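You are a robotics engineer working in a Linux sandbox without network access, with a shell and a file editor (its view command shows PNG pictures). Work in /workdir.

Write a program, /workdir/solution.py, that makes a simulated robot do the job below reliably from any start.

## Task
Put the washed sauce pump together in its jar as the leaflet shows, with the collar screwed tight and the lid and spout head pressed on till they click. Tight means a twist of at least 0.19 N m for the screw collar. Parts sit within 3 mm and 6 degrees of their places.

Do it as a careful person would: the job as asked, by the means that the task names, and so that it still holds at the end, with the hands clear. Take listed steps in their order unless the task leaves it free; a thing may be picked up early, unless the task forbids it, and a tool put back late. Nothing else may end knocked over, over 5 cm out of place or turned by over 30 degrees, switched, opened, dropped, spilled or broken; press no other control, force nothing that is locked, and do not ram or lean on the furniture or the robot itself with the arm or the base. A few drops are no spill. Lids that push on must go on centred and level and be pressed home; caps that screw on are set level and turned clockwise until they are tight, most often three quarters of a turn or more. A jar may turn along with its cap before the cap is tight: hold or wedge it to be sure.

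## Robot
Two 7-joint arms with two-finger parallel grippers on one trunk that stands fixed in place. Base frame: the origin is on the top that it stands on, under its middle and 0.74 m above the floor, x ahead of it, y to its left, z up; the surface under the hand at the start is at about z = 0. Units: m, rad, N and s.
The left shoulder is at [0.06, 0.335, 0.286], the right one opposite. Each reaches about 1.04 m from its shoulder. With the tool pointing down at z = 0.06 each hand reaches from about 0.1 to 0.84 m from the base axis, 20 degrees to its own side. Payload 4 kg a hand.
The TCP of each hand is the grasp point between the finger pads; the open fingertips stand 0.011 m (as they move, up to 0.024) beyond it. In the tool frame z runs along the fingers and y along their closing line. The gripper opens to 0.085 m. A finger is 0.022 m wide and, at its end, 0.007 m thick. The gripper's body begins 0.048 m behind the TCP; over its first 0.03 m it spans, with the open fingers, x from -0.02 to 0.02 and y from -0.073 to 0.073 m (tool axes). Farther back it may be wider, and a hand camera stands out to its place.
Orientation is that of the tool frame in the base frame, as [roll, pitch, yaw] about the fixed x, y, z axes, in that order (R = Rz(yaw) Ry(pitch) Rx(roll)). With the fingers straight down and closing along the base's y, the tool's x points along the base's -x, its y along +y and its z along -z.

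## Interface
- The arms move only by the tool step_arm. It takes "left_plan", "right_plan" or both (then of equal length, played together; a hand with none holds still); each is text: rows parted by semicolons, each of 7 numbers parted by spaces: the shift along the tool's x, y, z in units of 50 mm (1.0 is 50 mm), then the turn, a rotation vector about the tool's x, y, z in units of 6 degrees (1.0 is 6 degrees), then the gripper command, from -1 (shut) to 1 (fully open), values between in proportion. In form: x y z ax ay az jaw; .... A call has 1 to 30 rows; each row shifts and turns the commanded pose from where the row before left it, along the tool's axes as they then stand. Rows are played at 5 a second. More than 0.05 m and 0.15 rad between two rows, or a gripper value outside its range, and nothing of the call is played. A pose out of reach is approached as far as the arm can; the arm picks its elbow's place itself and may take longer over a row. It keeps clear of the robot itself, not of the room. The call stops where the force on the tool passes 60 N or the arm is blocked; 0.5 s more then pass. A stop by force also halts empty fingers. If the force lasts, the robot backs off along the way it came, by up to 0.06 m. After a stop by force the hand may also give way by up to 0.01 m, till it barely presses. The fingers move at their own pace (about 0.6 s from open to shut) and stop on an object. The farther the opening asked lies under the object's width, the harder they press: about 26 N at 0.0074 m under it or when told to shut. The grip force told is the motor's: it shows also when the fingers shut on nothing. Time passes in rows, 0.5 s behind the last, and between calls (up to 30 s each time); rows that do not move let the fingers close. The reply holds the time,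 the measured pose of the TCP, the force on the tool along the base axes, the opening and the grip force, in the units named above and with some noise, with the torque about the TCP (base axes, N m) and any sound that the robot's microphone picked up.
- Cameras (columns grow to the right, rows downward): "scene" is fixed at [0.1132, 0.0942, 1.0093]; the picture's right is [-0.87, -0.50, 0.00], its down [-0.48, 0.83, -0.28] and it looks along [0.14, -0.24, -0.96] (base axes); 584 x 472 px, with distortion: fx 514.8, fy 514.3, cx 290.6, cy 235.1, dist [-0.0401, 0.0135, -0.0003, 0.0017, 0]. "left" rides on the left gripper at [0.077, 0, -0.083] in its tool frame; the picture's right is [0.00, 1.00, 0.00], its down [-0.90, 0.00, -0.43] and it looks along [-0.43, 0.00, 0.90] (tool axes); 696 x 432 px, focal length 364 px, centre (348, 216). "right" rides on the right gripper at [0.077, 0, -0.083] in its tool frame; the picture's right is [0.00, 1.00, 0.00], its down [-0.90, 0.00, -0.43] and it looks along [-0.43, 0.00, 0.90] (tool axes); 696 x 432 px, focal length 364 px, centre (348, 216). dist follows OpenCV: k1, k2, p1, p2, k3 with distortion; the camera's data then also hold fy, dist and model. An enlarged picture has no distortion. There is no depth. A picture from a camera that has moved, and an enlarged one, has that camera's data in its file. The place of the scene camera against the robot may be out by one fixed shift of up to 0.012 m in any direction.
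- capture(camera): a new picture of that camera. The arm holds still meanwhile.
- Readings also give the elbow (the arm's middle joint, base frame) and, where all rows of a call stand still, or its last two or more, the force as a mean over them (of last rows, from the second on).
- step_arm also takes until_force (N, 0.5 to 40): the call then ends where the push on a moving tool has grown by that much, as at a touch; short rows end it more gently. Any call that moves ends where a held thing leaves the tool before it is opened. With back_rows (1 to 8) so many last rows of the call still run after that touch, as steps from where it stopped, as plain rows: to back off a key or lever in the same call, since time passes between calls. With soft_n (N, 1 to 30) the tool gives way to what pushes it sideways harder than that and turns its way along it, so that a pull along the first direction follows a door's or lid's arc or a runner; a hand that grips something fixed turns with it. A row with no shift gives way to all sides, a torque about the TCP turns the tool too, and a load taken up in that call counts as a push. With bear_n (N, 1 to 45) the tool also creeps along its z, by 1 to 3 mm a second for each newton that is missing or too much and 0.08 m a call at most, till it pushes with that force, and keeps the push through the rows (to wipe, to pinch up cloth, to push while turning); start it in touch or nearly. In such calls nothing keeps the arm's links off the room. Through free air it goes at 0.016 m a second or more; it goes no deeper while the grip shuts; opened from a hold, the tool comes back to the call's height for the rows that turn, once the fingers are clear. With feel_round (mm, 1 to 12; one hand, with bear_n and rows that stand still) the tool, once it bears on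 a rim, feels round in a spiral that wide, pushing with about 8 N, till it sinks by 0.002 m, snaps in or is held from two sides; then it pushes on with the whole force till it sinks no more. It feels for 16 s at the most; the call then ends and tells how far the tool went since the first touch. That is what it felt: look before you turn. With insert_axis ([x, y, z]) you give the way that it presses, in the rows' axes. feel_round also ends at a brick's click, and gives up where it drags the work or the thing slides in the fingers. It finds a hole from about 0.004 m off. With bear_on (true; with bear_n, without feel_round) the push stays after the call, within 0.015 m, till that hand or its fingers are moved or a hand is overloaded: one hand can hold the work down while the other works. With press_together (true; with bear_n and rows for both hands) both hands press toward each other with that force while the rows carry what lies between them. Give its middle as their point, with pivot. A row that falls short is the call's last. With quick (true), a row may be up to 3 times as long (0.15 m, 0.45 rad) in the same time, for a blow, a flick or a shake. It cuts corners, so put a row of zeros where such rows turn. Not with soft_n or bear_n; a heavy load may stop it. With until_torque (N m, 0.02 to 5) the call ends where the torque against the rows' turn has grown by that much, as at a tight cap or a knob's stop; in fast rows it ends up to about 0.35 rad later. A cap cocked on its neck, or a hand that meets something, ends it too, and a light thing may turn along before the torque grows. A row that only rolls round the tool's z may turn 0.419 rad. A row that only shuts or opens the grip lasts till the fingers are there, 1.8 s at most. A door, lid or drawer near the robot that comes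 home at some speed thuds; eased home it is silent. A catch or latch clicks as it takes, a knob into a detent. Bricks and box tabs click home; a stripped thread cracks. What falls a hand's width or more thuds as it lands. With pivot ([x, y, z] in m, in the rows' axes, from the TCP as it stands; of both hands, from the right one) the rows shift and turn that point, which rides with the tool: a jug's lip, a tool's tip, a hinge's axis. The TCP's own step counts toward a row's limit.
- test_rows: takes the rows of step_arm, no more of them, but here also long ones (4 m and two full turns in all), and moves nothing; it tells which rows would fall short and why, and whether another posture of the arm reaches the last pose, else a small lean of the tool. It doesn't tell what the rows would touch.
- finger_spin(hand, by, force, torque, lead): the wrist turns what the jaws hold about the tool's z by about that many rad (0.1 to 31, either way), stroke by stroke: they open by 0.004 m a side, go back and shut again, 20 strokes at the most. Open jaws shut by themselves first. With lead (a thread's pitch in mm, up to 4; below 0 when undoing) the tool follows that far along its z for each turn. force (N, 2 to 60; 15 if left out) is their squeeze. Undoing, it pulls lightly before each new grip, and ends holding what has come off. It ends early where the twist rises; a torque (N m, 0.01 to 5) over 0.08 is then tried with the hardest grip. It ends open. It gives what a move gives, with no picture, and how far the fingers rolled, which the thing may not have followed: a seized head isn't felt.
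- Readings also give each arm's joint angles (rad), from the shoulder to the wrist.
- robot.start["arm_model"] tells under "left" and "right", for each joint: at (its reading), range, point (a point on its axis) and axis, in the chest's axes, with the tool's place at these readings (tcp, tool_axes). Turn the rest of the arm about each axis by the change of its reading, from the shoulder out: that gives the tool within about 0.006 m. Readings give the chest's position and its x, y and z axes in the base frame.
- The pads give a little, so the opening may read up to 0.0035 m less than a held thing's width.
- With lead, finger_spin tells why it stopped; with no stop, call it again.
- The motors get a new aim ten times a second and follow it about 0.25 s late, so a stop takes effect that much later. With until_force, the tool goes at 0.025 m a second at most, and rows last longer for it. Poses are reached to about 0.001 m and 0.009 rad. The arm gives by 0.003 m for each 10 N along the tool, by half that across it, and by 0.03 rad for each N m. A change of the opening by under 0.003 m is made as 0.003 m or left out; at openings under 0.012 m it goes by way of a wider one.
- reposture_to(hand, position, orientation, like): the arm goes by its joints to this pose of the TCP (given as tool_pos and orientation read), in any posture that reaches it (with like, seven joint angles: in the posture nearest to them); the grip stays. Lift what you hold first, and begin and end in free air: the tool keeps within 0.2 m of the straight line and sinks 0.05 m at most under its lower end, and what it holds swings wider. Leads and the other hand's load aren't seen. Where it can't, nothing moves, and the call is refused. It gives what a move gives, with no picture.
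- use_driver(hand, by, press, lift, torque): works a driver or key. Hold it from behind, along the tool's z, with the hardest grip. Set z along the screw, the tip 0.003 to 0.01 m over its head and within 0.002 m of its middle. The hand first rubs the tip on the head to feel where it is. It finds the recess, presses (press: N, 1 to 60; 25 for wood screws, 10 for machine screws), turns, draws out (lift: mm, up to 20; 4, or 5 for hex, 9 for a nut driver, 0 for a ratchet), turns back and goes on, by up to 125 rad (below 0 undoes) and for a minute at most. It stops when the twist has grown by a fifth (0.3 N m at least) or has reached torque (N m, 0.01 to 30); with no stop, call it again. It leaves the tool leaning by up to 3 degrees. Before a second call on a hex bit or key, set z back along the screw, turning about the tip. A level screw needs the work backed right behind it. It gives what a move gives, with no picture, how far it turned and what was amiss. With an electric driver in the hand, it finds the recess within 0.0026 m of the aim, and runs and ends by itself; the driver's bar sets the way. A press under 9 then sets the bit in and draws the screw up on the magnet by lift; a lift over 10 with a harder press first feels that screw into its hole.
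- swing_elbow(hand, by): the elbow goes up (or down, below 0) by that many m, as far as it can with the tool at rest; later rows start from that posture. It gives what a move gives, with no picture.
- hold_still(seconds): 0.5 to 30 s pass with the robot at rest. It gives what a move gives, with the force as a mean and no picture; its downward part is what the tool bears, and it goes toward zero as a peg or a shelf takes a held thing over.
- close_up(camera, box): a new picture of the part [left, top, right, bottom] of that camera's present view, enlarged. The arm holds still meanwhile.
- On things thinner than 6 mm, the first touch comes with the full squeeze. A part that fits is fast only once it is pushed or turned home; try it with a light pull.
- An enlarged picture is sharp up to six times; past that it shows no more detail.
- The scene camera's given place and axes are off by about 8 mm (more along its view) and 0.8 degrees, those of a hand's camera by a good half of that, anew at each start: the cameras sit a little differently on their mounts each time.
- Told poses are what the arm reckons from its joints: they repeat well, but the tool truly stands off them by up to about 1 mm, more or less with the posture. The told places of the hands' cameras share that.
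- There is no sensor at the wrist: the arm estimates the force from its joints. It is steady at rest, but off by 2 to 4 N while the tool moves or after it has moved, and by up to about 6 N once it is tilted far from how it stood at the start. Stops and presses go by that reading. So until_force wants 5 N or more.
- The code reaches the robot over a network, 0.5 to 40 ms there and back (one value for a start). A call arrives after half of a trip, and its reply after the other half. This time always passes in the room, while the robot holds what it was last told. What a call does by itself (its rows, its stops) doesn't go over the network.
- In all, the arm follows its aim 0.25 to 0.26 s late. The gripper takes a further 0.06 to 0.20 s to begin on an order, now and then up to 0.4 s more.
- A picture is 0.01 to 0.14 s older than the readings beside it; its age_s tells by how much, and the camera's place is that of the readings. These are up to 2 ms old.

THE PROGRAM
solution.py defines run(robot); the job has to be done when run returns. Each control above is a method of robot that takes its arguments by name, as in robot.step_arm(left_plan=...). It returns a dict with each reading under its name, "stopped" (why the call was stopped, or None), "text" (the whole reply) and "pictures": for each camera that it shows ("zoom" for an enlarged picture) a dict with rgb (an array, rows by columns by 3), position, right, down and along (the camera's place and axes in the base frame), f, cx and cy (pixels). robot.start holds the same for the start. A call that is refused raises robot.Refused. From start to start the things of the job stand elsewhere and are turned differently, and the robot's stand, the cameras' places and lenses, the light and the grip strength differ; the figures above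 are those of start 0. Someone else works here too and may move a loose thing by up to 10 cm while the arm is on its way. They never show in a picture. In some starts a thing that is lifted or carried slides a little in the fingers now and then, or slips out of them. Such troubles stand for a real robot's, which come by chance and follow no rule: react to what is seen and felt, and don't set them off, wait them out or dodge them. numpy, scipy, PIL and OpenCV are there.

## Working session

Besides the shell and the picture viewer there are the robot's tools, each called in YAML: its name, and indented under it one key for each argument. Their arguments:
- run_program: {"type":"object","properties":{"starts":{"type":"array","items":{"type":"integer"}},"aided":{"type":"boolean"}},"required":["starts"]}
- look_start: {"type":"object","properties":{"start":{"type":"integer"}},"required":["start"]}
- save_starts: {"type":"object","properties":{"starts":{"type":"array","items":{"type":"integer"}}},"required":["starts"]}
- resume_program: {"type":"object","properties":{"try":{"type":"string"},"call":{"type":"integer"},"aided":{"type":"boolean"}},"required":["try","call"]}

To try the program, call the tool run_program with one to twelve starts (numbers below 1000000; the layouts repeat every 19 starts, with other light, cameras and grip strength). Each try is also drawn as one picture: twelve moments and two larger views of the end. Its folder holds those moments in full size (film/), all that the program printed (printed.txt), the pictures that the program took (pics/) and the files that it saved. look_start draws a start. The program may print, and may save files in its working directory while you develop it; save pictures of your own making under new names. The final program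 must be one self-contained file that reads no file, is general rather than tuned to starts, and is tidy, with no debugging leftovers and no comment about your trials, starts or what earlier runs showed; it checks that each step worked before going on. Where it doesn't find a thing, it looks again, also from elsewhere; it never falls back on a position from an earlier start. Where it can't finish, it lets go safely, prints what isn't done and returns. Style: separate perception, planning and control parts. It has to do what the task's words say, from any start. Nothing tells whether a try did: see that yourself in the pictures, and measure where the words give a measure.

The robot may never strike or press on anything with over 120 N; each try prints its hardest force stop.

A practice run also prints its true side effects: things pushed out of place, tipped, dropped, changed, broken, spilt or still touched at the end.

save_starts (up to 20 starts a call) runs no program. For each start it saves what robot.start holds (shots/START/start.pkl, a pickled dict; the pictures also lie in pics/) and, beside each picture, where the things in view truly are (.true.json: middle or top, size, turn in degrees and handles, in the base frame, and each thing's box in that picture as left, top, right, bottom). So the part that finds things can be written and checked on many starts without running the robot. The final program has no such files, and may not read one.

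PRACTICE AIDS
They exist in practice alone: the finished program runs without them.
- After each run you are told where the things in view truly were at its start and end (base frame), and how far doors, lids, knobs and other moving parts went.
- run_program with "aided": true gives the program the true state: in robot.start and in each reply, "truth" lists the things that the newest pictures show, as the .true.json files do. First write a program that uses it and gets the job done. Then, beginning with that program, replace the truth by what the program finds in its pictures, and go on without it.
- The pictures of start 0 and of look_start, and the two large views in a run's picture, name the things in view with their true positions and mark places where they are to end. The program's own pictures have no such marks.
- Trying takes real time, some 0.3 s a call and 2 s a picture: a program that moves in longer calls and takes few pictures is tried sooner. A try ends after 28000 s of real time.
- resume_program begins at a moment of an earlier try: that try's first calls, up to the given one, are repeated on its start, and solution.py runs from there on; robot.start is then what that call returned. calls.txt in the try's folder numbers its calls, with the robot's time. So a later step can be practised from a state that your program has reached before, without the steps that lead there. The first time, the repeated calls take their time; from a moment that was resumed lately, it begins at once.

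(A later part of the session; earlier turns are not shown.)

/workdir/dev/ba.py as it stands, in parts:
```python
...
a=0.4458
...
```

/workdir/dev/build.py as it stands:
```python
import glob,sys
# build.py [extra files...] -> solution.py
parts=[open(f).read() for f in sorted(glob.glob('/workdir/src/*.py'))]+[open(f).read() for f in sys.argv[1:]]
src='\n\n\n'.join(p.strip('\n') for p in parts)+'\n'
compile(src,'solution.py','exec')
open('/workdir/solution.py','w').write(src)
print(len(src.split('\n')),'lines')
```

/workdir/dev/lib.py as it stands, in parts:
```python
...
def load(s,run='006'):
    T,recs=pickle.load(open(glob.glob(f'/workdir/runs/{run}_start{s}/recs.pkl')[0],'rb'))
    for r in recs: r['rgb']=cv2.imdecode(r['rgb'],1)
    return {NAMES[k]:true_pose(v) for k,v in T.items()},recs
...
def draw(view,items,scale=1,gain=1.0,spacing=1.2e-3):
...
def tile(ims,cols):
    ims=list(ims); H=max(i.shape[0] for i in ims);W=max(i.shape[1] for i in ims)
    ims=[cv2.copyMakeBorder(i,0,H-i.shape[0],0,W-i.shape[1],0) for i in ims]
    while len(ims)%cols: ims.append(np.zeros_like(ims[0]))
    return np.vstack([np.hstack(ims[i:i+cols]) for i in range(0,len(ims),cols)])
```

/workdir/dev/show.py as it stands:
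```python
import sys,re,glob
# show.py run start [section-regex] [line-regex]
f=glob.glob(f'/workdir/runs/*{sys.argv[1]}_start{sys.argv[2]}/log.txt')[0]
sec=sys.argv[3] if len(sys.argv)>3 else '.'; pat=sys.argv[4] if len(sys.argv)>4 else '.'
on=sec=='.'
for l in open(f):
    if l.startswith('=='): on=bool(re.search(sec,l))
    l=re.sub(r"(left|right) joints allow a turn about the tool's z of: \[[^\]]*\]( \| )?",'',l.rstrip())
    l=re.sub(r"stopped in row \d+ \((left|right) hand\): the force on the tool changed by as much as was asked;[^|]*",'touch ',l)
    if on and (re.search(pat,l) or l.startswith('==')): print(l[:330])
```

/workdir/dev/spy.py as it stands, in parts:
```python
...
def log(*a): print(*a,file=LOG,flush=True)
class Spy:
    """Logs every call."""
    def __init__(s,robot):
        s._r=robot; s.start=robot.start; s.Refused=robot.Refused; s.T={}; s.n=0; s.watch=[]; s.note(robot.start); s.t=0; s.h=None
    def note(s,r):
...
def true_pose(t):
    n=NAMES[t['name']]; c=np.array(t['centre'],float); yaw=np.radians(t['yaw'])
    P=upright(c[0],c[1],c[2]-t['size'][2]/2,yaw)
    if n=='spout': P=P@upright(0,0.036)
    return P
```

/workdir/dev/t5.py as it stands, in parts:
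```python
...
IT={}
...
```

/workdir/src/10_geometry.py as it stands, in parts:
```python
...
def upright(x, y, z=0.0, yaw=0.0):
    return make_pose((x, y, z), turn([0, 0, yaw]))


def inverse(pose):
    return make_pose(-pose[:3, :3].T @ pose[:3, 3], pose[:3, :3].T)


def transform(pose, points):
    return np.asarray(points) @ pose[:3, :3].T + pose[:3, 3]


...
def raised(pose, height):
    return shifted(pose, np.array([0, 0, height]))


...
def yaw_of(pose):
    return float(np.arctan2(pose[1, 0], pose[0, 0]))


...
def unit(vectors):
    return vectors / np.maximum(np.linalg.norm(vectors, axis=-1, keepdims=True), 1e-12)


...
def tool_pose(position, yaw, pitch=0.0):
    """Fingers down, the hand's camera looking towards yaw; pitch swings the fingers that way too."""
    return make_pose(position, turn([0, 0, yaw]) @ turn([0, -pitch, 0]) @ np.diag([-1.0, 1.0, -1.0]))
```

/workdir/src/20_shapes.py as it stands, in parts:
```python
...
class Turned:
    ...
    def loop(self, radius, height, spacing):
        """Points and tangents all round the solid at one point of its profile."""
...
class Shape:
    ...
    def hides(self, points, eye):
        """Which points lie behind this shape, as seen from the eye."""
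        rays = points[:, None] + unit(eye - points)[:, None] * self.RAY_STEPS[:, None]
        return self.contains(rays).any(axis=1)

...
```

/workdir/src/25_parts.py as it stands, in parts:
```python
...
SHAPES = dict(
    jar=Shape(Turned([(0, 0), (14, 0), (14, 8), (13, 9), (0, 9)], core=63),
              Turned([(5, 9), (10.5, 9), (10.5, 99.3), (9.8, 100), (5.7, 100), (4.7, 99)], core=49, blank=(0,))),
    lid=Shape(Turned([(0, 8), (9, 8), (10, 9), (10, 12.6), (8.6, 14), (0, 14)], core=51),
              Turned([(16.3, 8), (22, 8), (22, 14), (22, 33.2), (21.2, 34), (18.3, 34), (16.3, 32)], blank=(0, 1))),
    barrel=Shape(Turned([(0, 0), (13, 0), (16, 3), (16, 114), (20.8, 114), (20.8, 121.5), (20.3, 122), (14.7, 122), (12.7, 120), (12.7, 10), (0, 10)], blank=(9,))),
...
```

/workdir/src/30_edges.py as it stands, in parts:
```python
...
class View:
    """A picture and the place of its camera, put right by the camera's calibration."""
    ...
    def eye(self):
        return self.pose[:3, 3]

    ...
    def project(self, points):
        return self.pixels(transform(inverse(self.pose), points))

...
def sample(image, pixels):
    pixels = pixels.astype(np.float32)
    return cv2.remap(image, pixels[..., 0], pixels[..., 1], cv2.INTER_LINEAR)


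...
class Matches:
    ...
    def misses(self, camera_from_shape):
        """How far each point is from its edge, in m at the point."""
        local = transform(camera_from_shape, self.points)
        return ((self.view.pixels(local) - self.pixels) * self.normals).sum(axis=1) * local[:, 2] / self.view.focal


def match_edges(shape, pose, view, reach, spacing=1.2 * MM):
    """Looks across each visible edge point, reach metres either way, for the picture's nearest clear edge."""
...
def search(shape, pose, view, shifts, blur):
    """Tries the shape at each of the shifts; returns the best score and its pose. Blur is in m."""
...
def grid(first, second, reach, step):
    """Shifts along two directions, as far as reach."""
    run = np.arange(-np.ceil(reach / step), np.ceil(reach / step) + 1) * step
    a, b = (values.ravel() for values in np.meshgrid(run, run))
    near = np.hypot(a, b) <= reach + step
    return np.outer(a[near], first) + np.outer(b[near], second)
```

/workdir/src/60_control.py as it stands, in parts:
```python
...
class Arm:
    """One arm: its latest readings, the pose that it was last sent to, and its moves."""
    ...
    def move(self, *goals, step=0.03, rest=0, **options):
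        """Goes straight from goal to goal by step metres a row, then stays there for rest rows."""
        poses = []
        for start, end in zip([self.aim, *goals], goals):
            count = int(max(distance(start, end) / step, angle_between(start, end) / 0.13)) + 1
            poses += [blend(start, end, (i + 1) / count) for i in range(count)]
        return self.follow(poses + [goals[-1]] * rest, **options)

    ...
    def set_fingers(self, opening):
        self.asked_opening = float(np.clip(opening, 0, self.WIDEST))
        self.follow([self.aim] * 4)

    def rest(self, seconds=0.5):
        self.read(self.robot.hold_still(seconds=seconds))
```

```bash
cd /workdir && cat runs/009_start*/log.txt | grep -o "heard: .*" | sort | uniq -c; for s in 0 1 2 4 5 6 7 8 9 10 11 13; do echo "$s: $(python3 dev/show.py 009 $s collar 'fing' | grep -o 'collar:[-0-9 y]*\|rolled: [0-9.]*\|STOP the twist' | tr '\n' ' ') T $(python3 dev/show.py 009 $s collar 'step.*jar:[^p]*$' | grep -o 'Tz [-0-9.]*\|y[-0-9]* t0 *$' | sed -n '5,20p' | tr -d 'Tzt\n' | sed 's/ 0  */ /g' | cut -c1-120)"; done;  for s in 0 1 4 9 13; do echo "$s: $(python3 dev/show.py 009 $s spout 'jar:' | awk '/step|hold/{printf "%s/%s/%s%s ", $8,$12,$(NF>30?21:21),/snap/?"SNAP":""}' | cut -c1-330)"; done; grep -h "STOP the twist" runs/009_start0/log.txt | cut -c200-
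```

```text
      4 heard: pop
     24 heard: snap
      1 heard: snap | stopped in row 2 (right hand): the force on the tool changed by as much as was asked; the commanded pose now lies on the row's line, as far along as the tool got
     13 heard: thud
      1 heard: thud | stopped (left hand): the held thing left the tool; the commanded pose is now the measured one
      1 heard: thud | stopped in row 8 (right hand): the held thing left the tool; the commanded pose is now the measured one
0: collar:410 -96 133 y-73  rolled: 17.453 collar:410 -96 132 y-153  STOP the twist rolled: 1.222  T  -0.120y-88 -0.030y-88 -0.140y-88 -0.120y-88 -0.110y-88 0.110y-88 0.350y-88 0.660y-88 
1: collar:277 47 133 y155  rolled: 17.977 collar:277 47 132 y113  STOP the twist rolled: 0.541  T  0.100y80 -0.050y80 0.010y80 -0.080y80 -0.070y80 0.300y80 0.310y80 0.380y80 
2: collar:368 10 134 y-46  rolled: 17.802 collar:368 10 133 y-101  STOP the twist rolled: 0.716  T  0.030y172 -0.010y172 0.060y172 0.030y172 0.020y172 0.400y172 0.410y172 0.360y172 
4: collar:362 89 133 y-156  rolled: 17.977 collar:362 89 132 y163  STOP the twist rolled: 0.541  T  -0.170y86 0.100y86 -0.070y86 -0.120y86 -0.130y86 0.110y86 0.090y86 0.080y86 
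5: collar:332 124 134 y7  rolled: 17.977 collar:332 124 134 y-38  STOP the twist rolled: 0.541  T  -0.130y-13 0.000y-13 -0.080y-13 -0.080y-13 -0.090y-13 -0.100y-13 -0.020y-13 0.280y-13 
6: collar:221 73 133 y-130  rolled: 17.977 collar:221 73 132 y-172  STOP the twist rolled: 0.541  T  0.140y-6 -0.060y-6 -0.070y-6 0.040y-6 0.110y-6 0.340y-6 0.260y-6 0.250y-6 
7: collar:299 -49 133 y-78  rolled: 17.977 collar:299 -49 132 y-120  STOP the twist rolled: 0.541  T  -0.060y-101 -0.100y-101 -0.020y-101 0.020y-101 -0.010y-101 0.360y-101 0.400y-101 0.270y-101 
8: collar:282 -2 133 y174  rolled: 17.977 collar:282 -2 132 y132  STOP the twist rolled: 0.541  T  0.070y83 0.160y83 -0.010y83 -0.010y83 0.040y83 0.380y83 0.410y83 0.410y83 
9: collar:385 0 133 y59  rolled: 17.802 collar:385 0 132 y7  STOP the twist rolled: 0.716  T  -0.130y169 0.010y169 -0.010y169 -0.050y169 -0.050y169 0.280y169 0.250y169 0.290y169 
10: collar:243 -22 134 y-111  rolled: 17.977 collar:243 -22 134 y-153  STOP the twist rolled: 0.541  T  -0.090y73 0.010y73 -0.160y73 -0.030y73 -0.020y73 0.280y73 0.260y73 0.230y73 
11: collar:205 94 133 y129  rolled: 17.977 collar:205 94 132 y87  STOP the twist rolled: 0.541  T  -0.090y9 0.010y9 -0.100y9 -0.050y9 -0.070y9 0.130y9 0.240y9 0.270y9 
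13: collar:421 108 133 y50  rolled: 17.802 collar:422 108 132 y-2  STOP the twist rolled: 0.716  T  0.130y-24 0.240y-24 0.080y-24 0.120y-24 0.130y-24 0.450y-24 0.400y-24 0.390y-24 
0: 251.0/-0.4/232 219.9/-0.4/spout:374 220.4/-0.4/202 219.7/2.5/201 219.6/5.4/201 219.6/7.8/201 219.5/11.4/201 219.1/13.3/200 218.6/15.5/200 214.6/12.9/196SNAP 214.8/-0.4/196 254.6/0.2/196 319.6/-1.3/196 
1: 251.4/-2.0/233 221.1/-1.7/spout:313 221.3/-1.9/203 220.3/1.9/201 220.2/5.6/201 220.0/7.6/201 219.1/11.5/200 218.6/13.5/200 214.5/10.2/196SNAP 214.6/-0.6/198 259.6/-0.3/198 319.3/-1.6/198 
4: 251.1/2.0/232 221.4/1.9/spout:398 221.6/1.8/202 220.3/3.2/201 220.2/7.2/201 220.2/10.8/201 219.7/14.3/201 219.2/16.5/200 214.9/12.7/196SNAP 214.9/2.9/196 260.1/1.8/196 314.5/1.2/196 
9: 250.9/-0.7/232 221.4/-0.3/spout:392 221.5/-0.9/202 220.5/2.1/201 220.5/4.8/201 220.2/8.5/201 219.8/10.0/201 219.1/12.7/200 218.6/14.5/199 214.6/12.7/196SNAP 214.8/-0.5/195 259.2/-0.6/195 320.1/-0.7/195 
13: 251.3/1.0/232 220.5/-1.1/spout:408 220.2/-1.7/201 219.9/0.8/201 219.9/4.9/201 219.8/9.9/201 219.3/12.9/200 218.8/15.0/200 214.8/13.2/196SNAP 215.0/1.2/196 260.5/-0.7/196 315.6/-0.5/196 
e wrist rose to the torque asked for fingers rolled: 1.222 | strokes: 3 | stopped: the twist at the wrist rose to the torque asked for
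```

```bash
cd /workdir && for s in 0 1 2 4 5 6 7 8 9 10 11 13; do python3 dev/show.py 009 $s . 'pop' | awk -v s=$s '/^==/{h=$2$3;next}{print s,h,$0}' | cut -c1-220; done; python3 dev/show.py 009 1 collar 'jar:[^p]*$' | cut -c1-150 | tail -17;  python3 dev/show.py 009 1 spout 'jar:' | cut -c1-180 | tail -5
```

```text
2 ball0   56 step r t100.7 p 369.0 8.8 189.3 F -1.5 -7.8 10.8 Tz 0.230 w 17.8 g 34  ball:370 9 172 y172 t0  heard: pop
2 ball0   64 step r t107.0 p 368.0 2.3 214.4 F -0.1 -1.0 0.1 Tz 0.100 w 37.7 g 0  ball:421 62 116 y-79 t64 jar:368 10 50 y172 t0  heard: pop
5 ball0   55 step r t102.8 p 330.5 123.4 186.6 F -2.3 -2.8 3.0 Tz -0.090 w 17.9 g 26  ball:330 123 169 y41 t1  heard: pop
10 ball0   56 step r t107.1 p 242.6 -22.5 187.0 F -0.2 -7.4 6.9 Tz 0.130 w 17.6 g 31  ball:242 -23 170 y-53 t1  heard: pop
  145 fing l t310.9 p 276.9 47.3 146.6 F 0.0 1.3 0.5 Tz 0.020 w 71.6 g 0 {'by': 20, 'force': 20, 'torque': 0.25, 'lead': 3} collar:277 47 133 y155 t0 
  147 step l t334.6 p 277.2 47.5 147.0 F 0.5 -0.3 -1.2 Tz 0.010 w 71.6 g 0  collar:277 47 132 y113 t0 jar:277 47 50 y80 t0  
  148 step l t335.4 p 277.3 47.5 147.2 F 0.4 -0.4 -1.8 Tz -0.080 w 71.6 g 0  collar:277 47 132 y113 t0 jar:277 47 50 y80 t0  
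  149 hold l t336.9 p 277.3 47.5 147.3 F 0.6 0.0 -1.5 Tz -0.080 w 71.6 g 0  collar:277 47 132 y113 t0 jar:277 47 50 y80 t0
  150 step l t338.6 p 277.1 47.3 147.5 F 0.8 -0.3 -1.3 Tz -0.070 w 58.0 g 40  collar:277 47 132 y113 t0 jar:277 47 50 y80 t0  
  151 hold l t340.2 p 277.1 47.3 147.5 F 1.1 -0.2 -1.0 Tz -0.070 w 58.0 g 40  collar:277 47 132 y113 t0 jar:277 47 50 y80 t0
  152 step l t341.5 p 277.1 47.3 147.5 F 0.4 -0.9 -1.3 Tz 0.300 w 58.0 g 39  collar:277 47 132 y113 t0 jar:277 47 50 y80 t0  
  153 step l t342.9 p 277.1 47.3 147.5 F 0.5 -0.3 -1.0 Tz 0.310 w 58.0 g 39  collar:277 47 132 y112 t0 jar:277 47 50 y80 t0  
  154 step l t344.2 p 277.1 47.3 147.5 F 0.7 -0.3 -0.8 Tz 0.380 w 58.0 g 40  collar:277 47 132 y111 t0 jar:277 47 50 y80 t0  
  155 step l t345.6 p 277.1 47.3 147.5 F 0.8 -0.4 -1.1 Tz 0.470 w 58.0 g 40  collar:277 47 132 y110 t0 jar:277 47 50 y80 t0  
  156 step l t346.9 p 277.1 47.3 147.5 F 0.3 -0.3 -1.1 Tz 0.390 w 58.0 g 39  collar:277 47 132 y109 t0 jar:277 47 50 y80 t0  
  157 step l t348.2 p 277.1 47.3 147.5 F -0.1 0.3 -1.1 Tz 0.460 w 58.0 g 40  collar:277 47 132 y108 t0 jar:277 47 50 y80 t0  
  158 step l t349.6 p 277.1 47.3 147.5 F 0.5 -0.5 -0.9 Tz 0.280 w 58.0 g 40  collar:277 47 132 y107 t0 jar:277 47 50 y80 t0  
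  159 step l t350.9 p 277.1 47.3 147.5 F 1.2 -0.2 -1.4 Tz 0.280 w 58.0 g 40  collar:277 47 132 y107 t0 jar:277 47 50 y80 t0  
  161 step l t352.7 p 277.1 47.3 147.4 F 1.5 0.1 -1.4 Tz -0.090 w 76.9 g 0  collar:277 47 132 y107 t0 jar:277 47 50 y80 t0  
  162 step l t353.7 p 276.9 47.5 198.3 F 0.9 1.1 -1.1 Tz 0.010 w 76.9 g 0  collar:277 47 132 y107 t0 jar:277 47 50 y80 t0  
  163 step l t355.2 p 275.7 47.7 320.3 F 0.5 -2.8 -1.6 Tz 0.000 w 76.9 g 0  collar:277 47 132 y107 t0 jar:277 47 50 y80 t0  
  225 step l t449.9 p 277.9 46.0 214.5 F -0.5 3.2 10.2 Tz 0.090 w 37.3 g 40  spout:313 39 196 y80 t0 jar:277 47 50 y80 t0 plunger:277 46 146 y45 t1  heard: snap
  226 step l t452.1 p 277.9 46.0 214.6 F 0.6 1.5 -0.6 Tz 0.090 w 58.3 g 0  spout:311 40 198 y80 t3 jar:277 47 50 y80 t0 plunger:276 47 146 y44 t0  
  227 step l t453.1 p 276.1 47.5 259.6 F 0.0 0.1 -0.3 Tz 0.000 w 58.0 g 0  spout:311 40 198 y80 t3 jar:277 47 50 y80 t0 plunger:276 47 146 y44 t0  
  228 step l t454.2 p 276.4 47.1 319.3 F 0.4 0.3 -1.6 Tz 0.070 w 58.0 g 0  spout:311 40 198 y80 t3 jar:277 47 50 y80 t0 plunger:276 47 146 y44 t0  
  230 repo l t458.3 p 329.7 460.0 360.3 F 0.5 -1.4 1.6 Tz 0.050 w 58.0 g 0  spout:311 40 198 y80 t3 jar:277 47 50 y80 t0 plunger:276 47 146 y44 t0
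```

```bash
cd /workdir && cat > dev/e6.py <<'E'
def run(robot):
    robot=Spy(robot); A=Arm(robot,'left'); robot.capture(camera='left')
    if A.pose[2,3]<0.2:
        robot.watch=['collar','jar','lid']
        A.move(A.aim@upright(0,0,0,-0.8)); A.move(A.aim@upright(0,0,0,0.05)); A.rest(1); A.set_fingers(0); A.rest(1)
        for k in range(26): A.move(A.aim@upright(0,0,0,0.02),rest=3)
    else:
        robot.watch=['spout','plunger']
        A.set_fingers(0); J=true_pose(robot.T['jar']); G=tool_pose((J[0,3],J[1,3],0.25),yaw_of(A.pose)+np.pi)
        A.move(G); robot.capture(camera='left'); A.move(raised(G,-0.03),step=0.004,until_force=6)
        for k in range(8): A.move(raised(A.aim,-0.002),rest=2)
        A.move(raised(A.aim,0.05)); A.rest(2)
E
python3 dev/build.py dev/spy.py dev/e6.py; grep -n "fing\|^22[0-9]" runs/009_start1/calls.txt | cut -c1-80
```

```text
658 lines
145:145 310.9 s finger_spin
146:146 333.3 s finger_spin
220:220 443.2 s step_arm
221:221 444.6 s step_arm
222:222 445.9 s step_arm
223:223 447.3 s step_arm
224:224 448.6 s step_arm
225:225 449.9 s step_arm
226:226 452.1 s step_arm
227:227 453.1 s step_arm
228:228 454.2 s step_arm
229:229 454.2 s capture
```

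resume_program:
  try: "009_start1"
  call: 146
  aided: true

```text
start 1: the program crashed; ended at 335 s after 2 calls; force stops 0; side effects: none; picture: runs/010_start1/film.png
truly, at the start (base frame, m): sauce jar middle [0.277, 0.047, 0.05], turned 79.0 degrees; pump barrel middle [0.333, -0.242, 0.061], turned -131.0 degrees; valve ball middle [0.544, -0.025, 0.009], turned -121.0 degrees; pump spring middle [0.45, -0.048, 0.029], turned -52.0 degrees; pump plunger middle [0.504, -0.132, 0.048], turned 45.0 degrees; guide bush middle [0.434, -0.154, 0.009], turned 100.0 degrees; jar lid middle [0.306, 0.237, 0.017], turned 160.0 degrees; screw collar middle [0.477, 0.02, 0.018], turned 110.0 degrees; spout head middle [0.482, 0.333, 0.016], turned -177.0 degrees; ball rest middle [0.309, -0.135, 0.01], turned -90.0 degrees; leaflet middle [0.675, 0.035, 0.133], turned -89.0 degrees
truly, at the end (base frame, m): sauce jar middle [0.277, 0.047, 0.05], turned 80.0 degrees; pump plunger middle [0.277, 0.046, 0.146], turned 45.0 degrees; guide bush middle [0.277, 0.046, 0.137], turned 91.0 degrees; portion ring middle [0.342, -0.368, 0.008], turned 117.0 degrees; jar lid middle [0.277, 0.047, 0.109], turned 169.0 degrees; screw collar middle [0.277, 0.047, 0.132], turned 113.0 degrees; spout head middle [0.482, 0.333, 0.016], turned -177.0 degrees; ball rest middle [0.309, -0.135, 0.01], turned -90.0 degrees; leaflet middle [0.675, 0.035, 0.133], turned -89.0 degrees
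Traceback (most recent call last):
  File "solution.py", line 650, in run
    A.move(A.aim@upright(0,0,0,-0.8)); A.move(A.aim@upright(0,0,0,0.05)); A.rest(1); A.set_fingers(0); A.rest(1)
    ~~~~~~^^^^^^^^^^^^^^^^^^^^^^^^^^^
  File "solution.py", line 571, in move
    return self.follow(poses + [goals[-1]] * rest, **options)
           ~~~~~~~~~~~^^^^^^^^^^^^^^^^^^^^^^^^^^^^^^^^^^^^^^^
  File "solution.py", line 558, in follow
    stopped = self.read(self.robot.step_arm(**{f"{self.side}_plan": plan}, **options))["stopped"]
                        ~~~~~~~~~~~~~~~~~~~^^^^^^^^^^^^^^^^^^^^^^^^^^^^^^^^^^^^^^^^^^
  File "solution.py", line 624, in call
    if s.watch and name in('step_arm','reposture_to'): s.inhand(r)
                                                       ~~~~~~~~^^^
  File "solution.py", line 613, in inhand
    if r[side+'_grasp_force']>5 and r[side+'_opening']>0.004:
         ~~~~^~~~~~~~~~~~~~~
TypeError: unsupported operand type(s) for +: 'function' and 'str'
```

resume_program:
  try: "009_start1"
  call: 228
  aided: true

```text
start 1: the program crashed; ended at 458 s after 2 calls; force stops 0; side effects: none; picture: runs/011_start1/film.png
truly, at the start (base frame, m): sauce jar middle [0.277, 0.047, 0.05], turned 79.0 degrees; pump barrel middle [0.333, -0.242, 0.061], turned -131.0 degrees; valve ball middle [0.544, -0.025, 0.009], turned -121.0 degrees; pump spring middle [0.45, -0.048, 0.029], turned -52.0 degrees; pump plunger middle [0.504, -0.132, 0.048], turned 45.0 degrees; guide bush middle [0.434, -0.154, 0.009], turned 100.0 degrees; jar lid middle [0.306, 0.237, 0.017], turned 160.0 degrees; screw collar middle [0.477, 0.02, 0.018], turned 110.0 degrees; spout head middle [0.482, 0.333, 0.016], turned -177.0 degrees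; ball rest middle [0.309, -0.135, 0.01], turned -90.0 degrees; leaflet middle [0.675, 0.035, 0.133], turned -89.0 degrees
truly, at the end (base frame, m): sauce jar middle [0.277, 0.047, 0.05], turned 80.0 degrees; portion ring middle [0.277, 0.046, 0.158], turned 116.0 degrees; jar lid middle [0.277, 0.047, 0.109], turned 169.0 degrees; screw collar middle [0.277, 0.047, 0.132], turned 107.0 degrees; spout head middle [0.312, 0.04, 0.196], turned 80.0 degrees; ball rest middle [0.309, -0.135, 0.01], turned -90.0 degrees
Traceback (most recent call last):
  File "solution.py", line 654, in run
    A.set_fingers(0); J=true_pose(robot.T['jar']); G=tool_pose((J[0,3],J[1,3],0.25),yaw_of(A.pose)+np.pi)
    ~~~~~~~~~~~~~^^^
  File "solution.py", line 583, in set_fingers
    self.follow([self.aim] * 4)
    ~~~~~~~~~~~^^^^^^^^^^^^^^^^
  File "solution.py", line 558, in follow
    stopped = self.read(self.robot.step_arm(**{f"{self.side}_plan": plan}, **options))["stopped"]
                        ~~~~~~~~~~~~~~~~~~~^^^^^^^^^^^^^^^^^^^^^^^^^^^^^^^^^^^^^^^^^^
  File "solution.py", line 624, in call
    if s.watch and name in('step_arm','reposture_to'): s.inhand(r)
                                                       ~~~~~~~~^^^
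  File "solution.py", line 613, in inhand
    if r[side+'_grasp_force']>5 and r[side+'_opening']>0.004:
         ~~~~^~~~~~~~~~~~~~~
TypeError: unsupported operand type(s) for +: 'function' and 'str'
```

```bash
cd /workdir && sed -i "s/s.t=0; s.h=None/s.t=0; s.h=None; s.side='left'/" dev/spy.py && python3 dev/build.py dev/spy.py dev/e6.py
```

```text
658 lines
```

resume_program:
  try: "009_start1"
  call: 146
  aided: true

```text
start 1: the program ran to its end; ended at 376 s after 32 calls; force stops 0; side effects: pump collar is still touched; picture: runs/012_start1/film.png
truly, at the start (base frame, m): sauce jar middle [0.277, 0.047, 0.05], turned 79.0 degrees; pump barrel middle [0.333, -0.242, 0.061], turned -131.0 degrees; valve ball middle [0.544, -0.025, 0.009], turned -121.0 degrees; pump spring middle [0.45, -0.048, 0.029], turned -52.0 degrees; pump plunger middle [0.504, -0.132, 0.048], turned 45.0 degrees; guide bush middle [0.434, -0.154, 0.009], turned 100.0 degrees; jar lid middle [0.306, 0.237, 0.017], turned 160.0 degrees; screw collar middle [0.477, 0.02, 0.018], turned 110.0 degrees; spout head middle [0.482, 0.333, 0.016], turned -177.0 degrees; ball rest middle [0.309, -0.135, 0.01], turned -90.0 degrees; leaflet middle [0.675, 0.035, 0.133], turned -89.0 degrees
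truly, at the end (base frame, m): sauce jar middle [0.277, 0.048, 0.05], turned 63.0 degrees; pump plunger middle [0.277, 0.047, 0.146], turned 28.0 degrees; guide bush middle [0.277, 0.047, 0.137], turned 73.0 degrees; portion ring middle [0.342, -0.368, 0.008], turned 117.0 degrees; jar lid middle [0.277, 0.048, 0.109], turned 152.0 degrees; screw collar middle [0.277, 0.048, 0.132], turned 87.0 degrees; spout head middle [0.482, 0.333, 0.016], turned -177.0 degrees; ball rest middle [0.309, -0.135, 0.01], turned -90.0 degrees; leaflet middle [0.675, 0.035, 0.133], turned -89.0 degrees
```

resume_program:
  try: "009_start1"
  call: 228
  aided: true

```text
start 1: the program ran to its end; ended at 474 s after 15 calls; force stops 0; side effects: none; picture: runs/013_start1/film.png
truly, at the start (base frame, m): sauce jar middle [0.277, 0.047, 0.05], turned 79.0 degrees; pump barrel middle [0.333, -0.242, 0.061], turned -131.0 degrees; valve ball middle [0.544, -0.025, 0.009], turned -121.0 degrees; pump spring middle [0.45, -0.048, 0.029], turned -52.0 degrees; pump plunger middle [0.504, -0.132, 0.048], turned 45.0 degrees; guide bush middle [0.434, -0.154, 0.009], turned 100.0 degrees; jar lid middle [0.306, 0.237, 0.017], turned 160.0 degrees; screw collar middle [0.477, 0.02, 0.018], turned 110.0 degrees; spout head middle [0.482, 0.333, 0.016], turned -177.0 degrees; ball rest middle [0.309, -0.135, 0.01], turned -90.0 degrees; leaflet middle [0.675, 0.035, 0.133], turned -89.0 degrees
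truly, at the end (base frame, m): sauce jar middle [0.277, 0.047, 0.05], turned 80.0 degrees; portion ring middle [0.277, 0.047, 0.158], turned 116.0 degrees; jar lid middle [0.277, 0.047, 0.109], turned 169.0 degrees; screw collar middle [0.277, 0.047, 0.132], turned 107.0 degrees; spout head middle [0.312, 0.04, 0.196], turned 80.0 degrees; ball rest middle [0.309, -0.135, 0.01], turned -90.0 degrees; leaflet middle [0.675, 0.035, 0.133], turned -89.0 degrees
```

```bash
cd /workdir && python3 dev/show.py 012 1 | awk '{printf "%s/%s/%s/%s %s; ", $14,$22,$23,$28,/heard/?$NF:""}'; echo; python3 dev/show.py 013 1 | cut -c1-170
```

```text
-0.070/y113/t0/t0 ; -0.040/y113/t0/t0 ; -0.060/y113/t0/t0 ; -0.020/y113/t0/t0 ; -0.040/y113/t0/t0 ; 0.370/y112/t0/t0 ; 0.260/y111/t0/t0 ; 0.410/y110/t0/t0 ; 0.420/y109/t0/t0 ; 0.430/y108/t0/t0 ; 0.340/y107/t0/t0 ; 0.380/y105/t0/t0 ; 0.510/y105/t0/t0 ; 0.980/y105/t0/t0 ; 1.050/y104/t0/t0 pop; 1.190/y103/t0/t0 ; 1.270/y103/t0/t0 ; 1.100/y101/t0/t0 ; 1.100/y100/t0/t0 ; 1.070/y99/t0/t0 ; 0.970/y98/t0/t0 ; 1.300/y97/t0/t0 ; 1.160/y96/t0/t0 ; 1.100/y95/t0/t0 ; 0.950/y94/t0/t0 ; 1.120/y93/t0/t0 ; 1.070/y92/t0/t0 ; 1.080/y91/t0/t0 ; 1.200/y90/t0/t0 ; 1.060/y88/t0/t0 ; 1.220/y87/t0/t0 ; 
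  2 step l t458.0 p 277.2 46.7 319.6 F -0.2 0.8 -0.3 Tz 0.010 w 0.0 g 28  spout:312 40 196 y80 t1  
  3 step l t459.1 p 276.1 47.3 249.4 F -0.2 -0.4 -0.8 Tz 0.060 w 0.0 g 28  spout:312 40 196 y80 t1  
  5 step l t460.9 p 276.8 46.6 235.9 F 0.7 1.3 0.7 Tz 0.080 w 0.0 g 29 {'until_force': 6} spout:312 41 196 y80 t1 STOP touch 
  6 step l t462.1 p 276.5 46.7 235.8 F 0.5 1.1 4.3 Tz 0.010 w 0.0 g 30  spout:312 41 196 y80 t1  
  7 step l t463.2 p 277.0 46.1 235.7 F 0.5 1.2 8.3 Tz 0.070 w 0.0 g 30  spout:312 40 196 y80 t0  
  8 step l t464.4 p 277.5 46.3 235.4 F -0.2 1.5 12.1 Tz 0.150 w 0.0 g 30  spout:313 40 196 y80 t0  
  9 step l t465.5 p 277.6 45.7 235.6 F -0.1 2.2 16.2 Tz 0.150 w 0.0 g 30  spout:313 40 196 y80 t0  
  10 step l t466.7 p 277.8 46.0 235.5 F -0.3 1.9 20.2 Tz 0.150 w 0.0 g 29  spout:313 40 196 y80 t0  
  11 step l t467.8 p 277.9 45.7 235.4 F -0.7 3.0 24.3 Tz 0.120 w 0.0 g 30  spout:313 39 196 y80 t0  
  12 step l t469.0 p 278.1 45.6 235.4 F -1.0 2.8 26.7 Tz 0.120 w 0.0 g 30  spout:314 39 196 y80 t0  
  13 step l t470.1 p 278.3 45.0 235.1 F -1.6 3.5 30.8 Tz 0.120 w 0.0 g 29  spout:314 39 196 y80 t0  
  14 step l t471.1 p 277.0 46.5 269.8 F -1.9 1.6 -0.9 Tz -0.050 w 0.0 g 29  spout:312 40 196 y80 t0  
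  15 hold l t473.6 p 277.0 46.8 269.7 F -1.9 1.8 -0.4 Tz -0.040 w 0.0 g 29  spout:312 40 196 y80 t0
```

```bash
cd /workdir && cat > dev/t8.py <<'E'
from ba import *
S={}
def feats(rgb):
    L=np.log(cv2.GaussianBlur(rgb,(0,0),0.7)+6)
    return np.dstack([L.mean(2),L[...,0]-L[...,2],L[...,1]-(L[...,0]+L[...,2])/2])
W=[]
for s in [12]+list(range(19,30)):
    T,recs=load(s)
    for h in ('left','right'):
        rs=[r for r in recs if r['kind']=='survey' and r['hand']==h]
        vs=[View(r) for r in rs]; Fs=[feats(v.rgb) for v in vs]
        g=np.stack(np.meshgrid(np.arange(.15,.5,.01),np.arange(-.45,.45,.01),[0]),-1).reshape(-1,3)
        ws=[]
        for v,F in zip(vs,Fs):
            px=v.project(g); ok=np.all((px>2)&(px<[693,255]),1); ws.append(sample(F,px[ok][None])[0])
        wood=np.median(np.vstack(ws),0); W.append(wood); S.setdefault('wood',[]).append(np.vstack(ws)-wood)
        if s<21: print(s,h,wood,[np.round(np.median(w,0)[0],2) for w in ws if len(w)])
        for v,F in zip(vs,Fs):
            for n,P in T.items():
                if n=='leaflet': continue
                c=v.project(transform(P,[0,0,.02]))
                if not(30<c[0]<666 and 30<c[1]<235): continue
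                sc,Q=search(SHAPES[n],P,v,grid([1,0,0],[0,1,0],.012,.001),.001)
                pts=SHAPES[n].surface; pts=pts[~SHAPES[n].hides(pts,transform(inverse(Q),v.eye))]
                px=v.project(transform(Q,pts)); px=px[np.all((px>2)&(px<[693,255]),1)]
                S.setdefault(n,[]).append(sample(F,px[None])[0]-wood)
print('wood range',np.min(W,0),np.max(W,0))
for n,l in S.items():
    A=np.vstack(l); M=np.array([np.median(x,0) for x in l])
    print(f'{n:8}',*['| '+' '.join(f'{q:5.2f}' for q in np.percentile(A[:,k],[3,15,50,85,97])) for k in range(3)],' med range',M.min(0).round(2),M.max(0).round(2))
E
python3 dev/t8.py; python3 - <<'E'
import sys; sys.path.insert(0,'/workdir/dev')
from lib import *
ims=[]
for s,k in ((19,1),(22,3),(25,8),(27,6),(28,9),(24,12)):
    T,recs=load(s); r=[r for r in recs if r['kind']=='survey']; ims.append(cv2.resize(r[min(k,len(r)-1)]['rgb'][...,::-1],None,fx=.75,fy=.75,interpolation=cv2.INTER_AREA))
cv2.imwrite('v/a.png',tile(ims,3))
E
```

```text
12 left [4.54   0.5532 0.0388] [np.float32(4.55), np.float32(4.54), np.float32(4.61), np.float32(4.54), np.float32(4.54), np.float32(4.35)]
12 right [4.6377 0.4966 0.0419] [np.float32(4.82), np.float32(4.67), np.float32(4.65), np.float32(4.52), np.float32(4.65), np.float32(4.6)]
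19 left [4.6186 0.4303 0.0579] [np.float32(4.7), np.float32(4.7), np.float32(4.65), np.float32(4.58), np.float32(4.5), np.float32(4.53)]
19 right [4.6063 0.4402 0.0625] [np.float32(4.67), np.float32(4.63), np.float32(4.63), np.float32(4.6), np.float32(4.53), np.float32(4.54)]
20 left [4.5719 0.5346 0.0398] [np.float32(4.68), np.float32(4.57), np.float32(4.7), np.float32(4.55), np.float32(4.49), np.float32(4.47)]
20 right [4.7443 0.5141 0.0475] [np.float32(4.78), np.float32(4.77), np.float32(4.67), np.float32(4.75), np.float32(4.67), np.float32(4.7)]
wood range [4.4737 0.4303 0.0288] [4.7443 0.6195 0.0762]
wood     | -0.58 -0.25  0.00  0.18  0.54 | -0.58 -0.31  0.00  0.10  0.14 | -0.04 -0.02  0.00  0.02  0.04  med range [-0. -0. -0.] [0. 0. 0.]
lid      | -1.72 -1.05 -0.54 -0.21 -0.04 | -0.60 -0.58 -0.50 -0.20  0.13 | -0.06 -0.05 -0.04 -0.02  0.02  med range [-0.76 -0.56 -0.04] [-0.18 -0.37 -0.03]
collar   | -1.72 -1.12 -0.71 -0.43 -0.19 | -0.59 -0.55 -0.22  0.01  0.10 | -0.06 -0.04 -0.02  0.00  0.02  med range [-0.98 -0.53 -0.04] [-0.24 -0.11 -0.01]
jar      | -0.25 -0.01  0.23  0.55  0.84 | -0.55 -0.46 -0.33 -0.24 -0.19 | -0.04 -0.02  0.02  0.04  0.05  med range [ 0.06 -0.41  0.  ] [ 0.43 -0.25  0.04]
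spring   | -0.50 -0.27  0.02  0.33  0.54 | -0.57 -0.53 -0.43 -0.25 -0.04 | -0.05 -0.04 -0.03 -0.01  0.00  med range [-0.24 -0.51 -0.04] [ 0.28 -0.37 -0.02]
spout    | -1.07 -0.77 -0.40 -0.13  0.11 |  0.13  0.29  0.54  0.79  1.02 | -0.53 -0.50 -0.36 -0.19 -0.11  med range [-0.67  0.29 -0.44] [-0.12  0.65 -0.3 ]
bush     | -1.16 -0.60 -0.17  0.06  0.15 | -1.60 -1.51 -1.23 -0.75 -0.52 | -0.18 -0.15 -0.12 -0.08 -0.06  med range [-0.37 -1.49 -0.14] [ 0.08 -1.04 -0.09]
ring     | -1.22 -0.79 -0.19  0.17  0.34 |  0.20  0.39  0.69  1.12  1.45 |  0.16  0.24  0.39  0.56  0.71  med range [-0.52  0.23  0.2 ] [0.2  0.88 0.5 ]
rest     | -0.54 -0.33 -0.01  0.26  0.44 | -0.18 -0.11 -0.02  0.06  0.15 | -0.01  0.01  0.02  0.04  0.06  med range [-0.35 -0.1   0.01] [0.21 0.07 0.04]
plunger  | -0.79 -0.57 -0.35 -0.10  0.16 | -0.68 -0.50 -0.17  0.11  0.21 | -0.06 -0.04 -0.02  0.02  0.05  med range [-0.51 -0.41 -0.04] [-0.14 -0.    0.  ]
barrel   | -0.64 -0.23  0.18  0.51  0.71 | -0.52 -0.49 -0.39 -0.26 -0.16 | -0.03 -0.03 -0.02 -0.00  0.00  med range [-0.17 -0.47 -0.02] [ 0.36 -0.3  -0.01]
ball     | -0.52 -0.38 -0.08  0.34  0.49 | -0.48 -0.42 -0.12  0.06  0.14 | -0.03 -0.02 -0.01  0.01  0.03  med range [-0.34 -0.22 -0.02] [ 0.07 -0.02  0.  ]
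```

View /workdir/v/a.png

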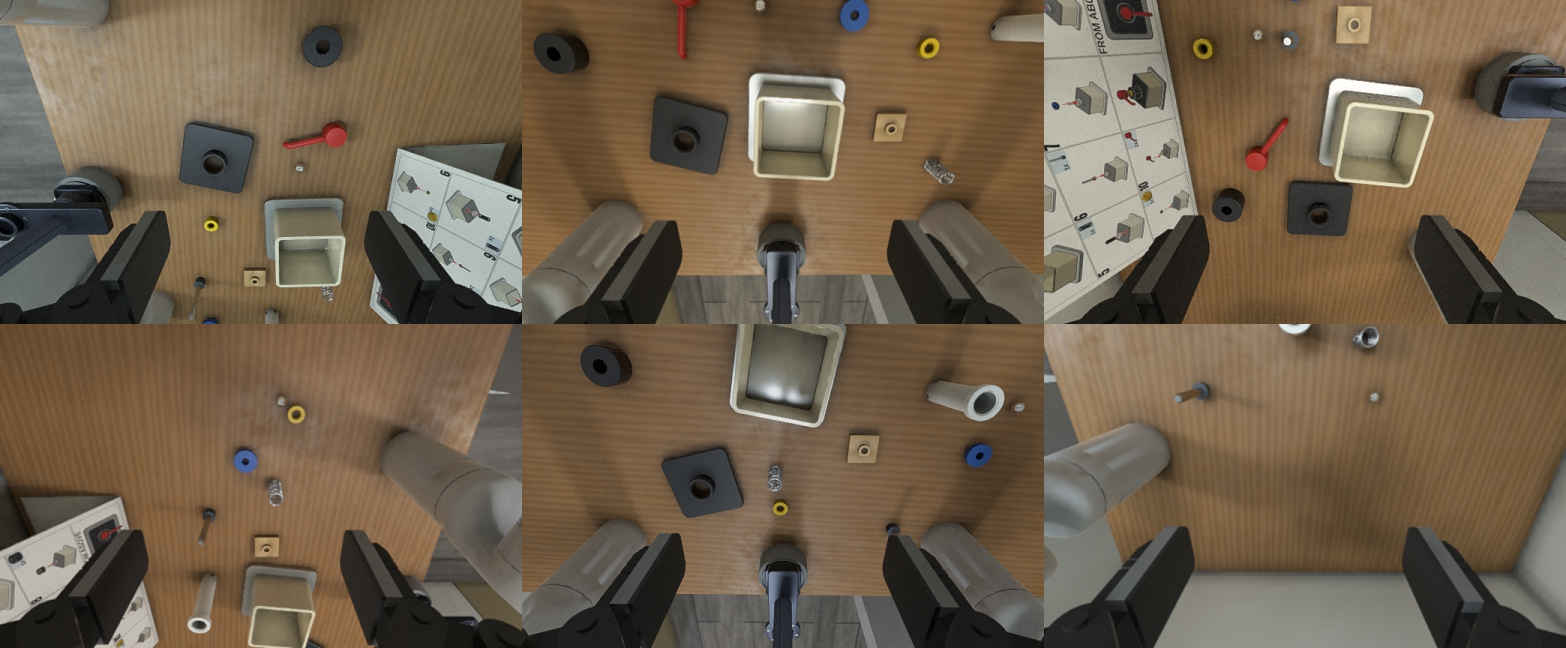

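```bash
cd /workdir && cat > dev/t9.py <<'E'
from t5 import *
# per-corner least squares of (r,z) over all calibrated views
for n,items in IT.items():
    S=SHAPES[n]
    if n in('spring','ball'): continue
    for so in S.solids:
        if not np.allclose(so.frame,np.eye(4)): continue
        out=[]
        for r,z in so.corners:
            class One(Shape):
                def edges(self,eye,spacing):
                    p,t=so.loop(r,z,spacing); seen=~S.hides(p,eye); return p[seen],t[seen]
            o=One(); A=[];b=[];w=[]
            for v,P in items:
                m=match_edges(o,P,v,0.7e-3)
                if not len(m.points): continue
                C=inverse(v.pose)@P; e0=m.misses(C); p0=m.points.copy()
                out_=unit(np.c_[np.sign(p0[:,:2])*np.maximum(np.abs(p0[:,:2])-so.core,0),0*e0])
                m.points=p0+1e-4*out_; e1=m.misses(C); m.points=p0+[0,0,1e-4]; e2=m.misses(C)
                A.append(np.c_[e1-e0,e2-e0]/1e-4); b.append(-e0); w.append(m.weights)
            if not A: out.append(f'({r*1e3:.1f},{z*1e3:.1f}) unseen'); continue
            A=np.vstack(A);b=np.concatenate(b);w=np.concatenate(w); x=np.zeros(2)
            for k in range(20):
                ww=w/(1+((A@x-b)/2e-4)**2); x=np.linalg.solve(A.T@(A*ww[:,None])+1e-3*np.eye(2),A.T@(b*ww))
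            out.append(f'({r*1e3:.1f},{z*1e3:.1f})>{(r+x[0])*1e3:.2f},{(z+x[1])*1e3:.2f} q{ww.mean():.2f}')
        print(n,' '.join(out))
ims=[]
for k in (0,4,9,14,21,30,45,60):
    v,P=IT['jar'][k]; ims.append(draw(v,[(SHAPES['jar'],P)],1,1,2.5e-3)[:,130:-130])
cv2.imwrite('v/a.png',cv2.resize(tile(ims,4),None,fx=.9,fy=.9,interpolation=cv2.INTER_AREA))
E
python3 dev/t9.py
```

```text
jar (14.0,0.0)>13.45,-1.14 q0.28 (14.0,8.0)>13.52,9.53 q0.14 (13.0,9.0)>13.13,9.75 q0.32
jar (10.5,9.0)>10.67,9.51 q0.31 (10.5,99.3)>10.77,99.02 q0.49 (9.8,100.0)>9.98,100.11 q0.38 (5.7,100.0)>5.75,100.08 q0.39 (4.7,99.0)>4.79,99.11 q0.51
lid (9.0,8.0)>3.36,2.75 q0.60 (10.0,9.0)>9.67,8.43 q0.41 (10.0,12.6)>9.96,12.01 q0.46 (8.6,14.0)>8.24,14.54 q0.33
lid (22.0,14.0)>22.28,13.93 q0.46 (22.0,33.2)>22.19,32.57 q0.40 (21.2,34.0)>21.22,34.11 q0.45 (18.3,34.0)>18.34,34.17 q0.54 (16.3,32.0)>16.34,32.04 q0.54
barrel (13.0,0.0) unseen (16.0,3.0)>15.90,3.62 q0.48 (16.0,114.0) unseen (20.8,114.0)>20.98,113.20 q0.18 (20.8,121.5)>20.84,121.30 q0.44 (20.3,122.0)>20.61,121.66 q0.34 (14.7,122.0)>14.74,121.76 q0.32 (12.7,120.0)>12.77,119.76 q0.47
plunger (10.4,0.0)>13.17,2.44 q0.39 (12.4,2.0)>12.42,1.49 q0.34 (12.4,16.0)>12.49,15.60 q0.59 (5.9,16.0)>5.95,15.54 q0.47 (5.9,94.3)>5.77,93.82 q0.17 (4.2,96.0)>4.20,95.73 q0.48
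bush (8.6,0.0) unseen (11.4,0.0)>12.54,1.00 q0.68 (12.4,1.0)>12.40,0.93 q0.57 (12.4,8.0) unseen (20.4,8.0)>20.38,8.05 q0.54 (20.4,16.5)>20.38,16.30 q0.55 (19.9,17.0)>20.05,16.81 q0.49 (6.8,17.0)>6.77,16.81 q0.53 (6.3,16.5)>6.41,16.36 q0.55 (6.3,2.3)>6.74,0.85 q0.50
collar (23.0,0.0)>22.30,2.97 q0.18 (28.0,0.0)>27.66,-0.11 q0.32 (28.0,34.6)>27.91,34.55 q0.53 (26.6,36.0)>26.46,36.15 q0.42 (10.3,36.0)>10.23,36.09 q0.51 (9.6,35.3)>9.86,35.47 q0.53 (9.6,32.0)>9.99,32.39 q0.32 (23.0,32.0) unseen
ring (8.6,0.0) unseen (13.4,0.0)>12.88,-1.13 q0.53 (13.9,0.5)>13.91,-0.07 q0.64 (13.9,15.5)>13.97,15.21 q0.69 (13.4,16.0)>13.50,15.68 q0.59 (8.6,16.0)>8.55,15.58 q0.63 (6.7,14.0)>6.71,13.74 q0.69 (6.7,2.0)>6.77,1.34 q0.77
spout (8.6,0.0) unseen (18.0,0.0)>18.79,0.41 q0.41 (19.0,1.0)>18.80,0.45 q0.41 (19.0,29.5)>18.72,28.35 q0.20 (17.0,32.0)>17.07,31.18 q0.36 (6.0,20.0) unseen (6.0,2.5) unseen
rest (1.0,0.0)>0.78,-0.13 q0.44 (1.0,10.0)>0.90,10.23 q0.46
rest (5.0,10.0)>5.01,11.85 q0.15 (9.0,10.0)>9.48,10.34 q0.39 (9.0,20.0)>9.01,19.99 q0.45 (5.0,20.0)>5.66,19.62 q0.30
```

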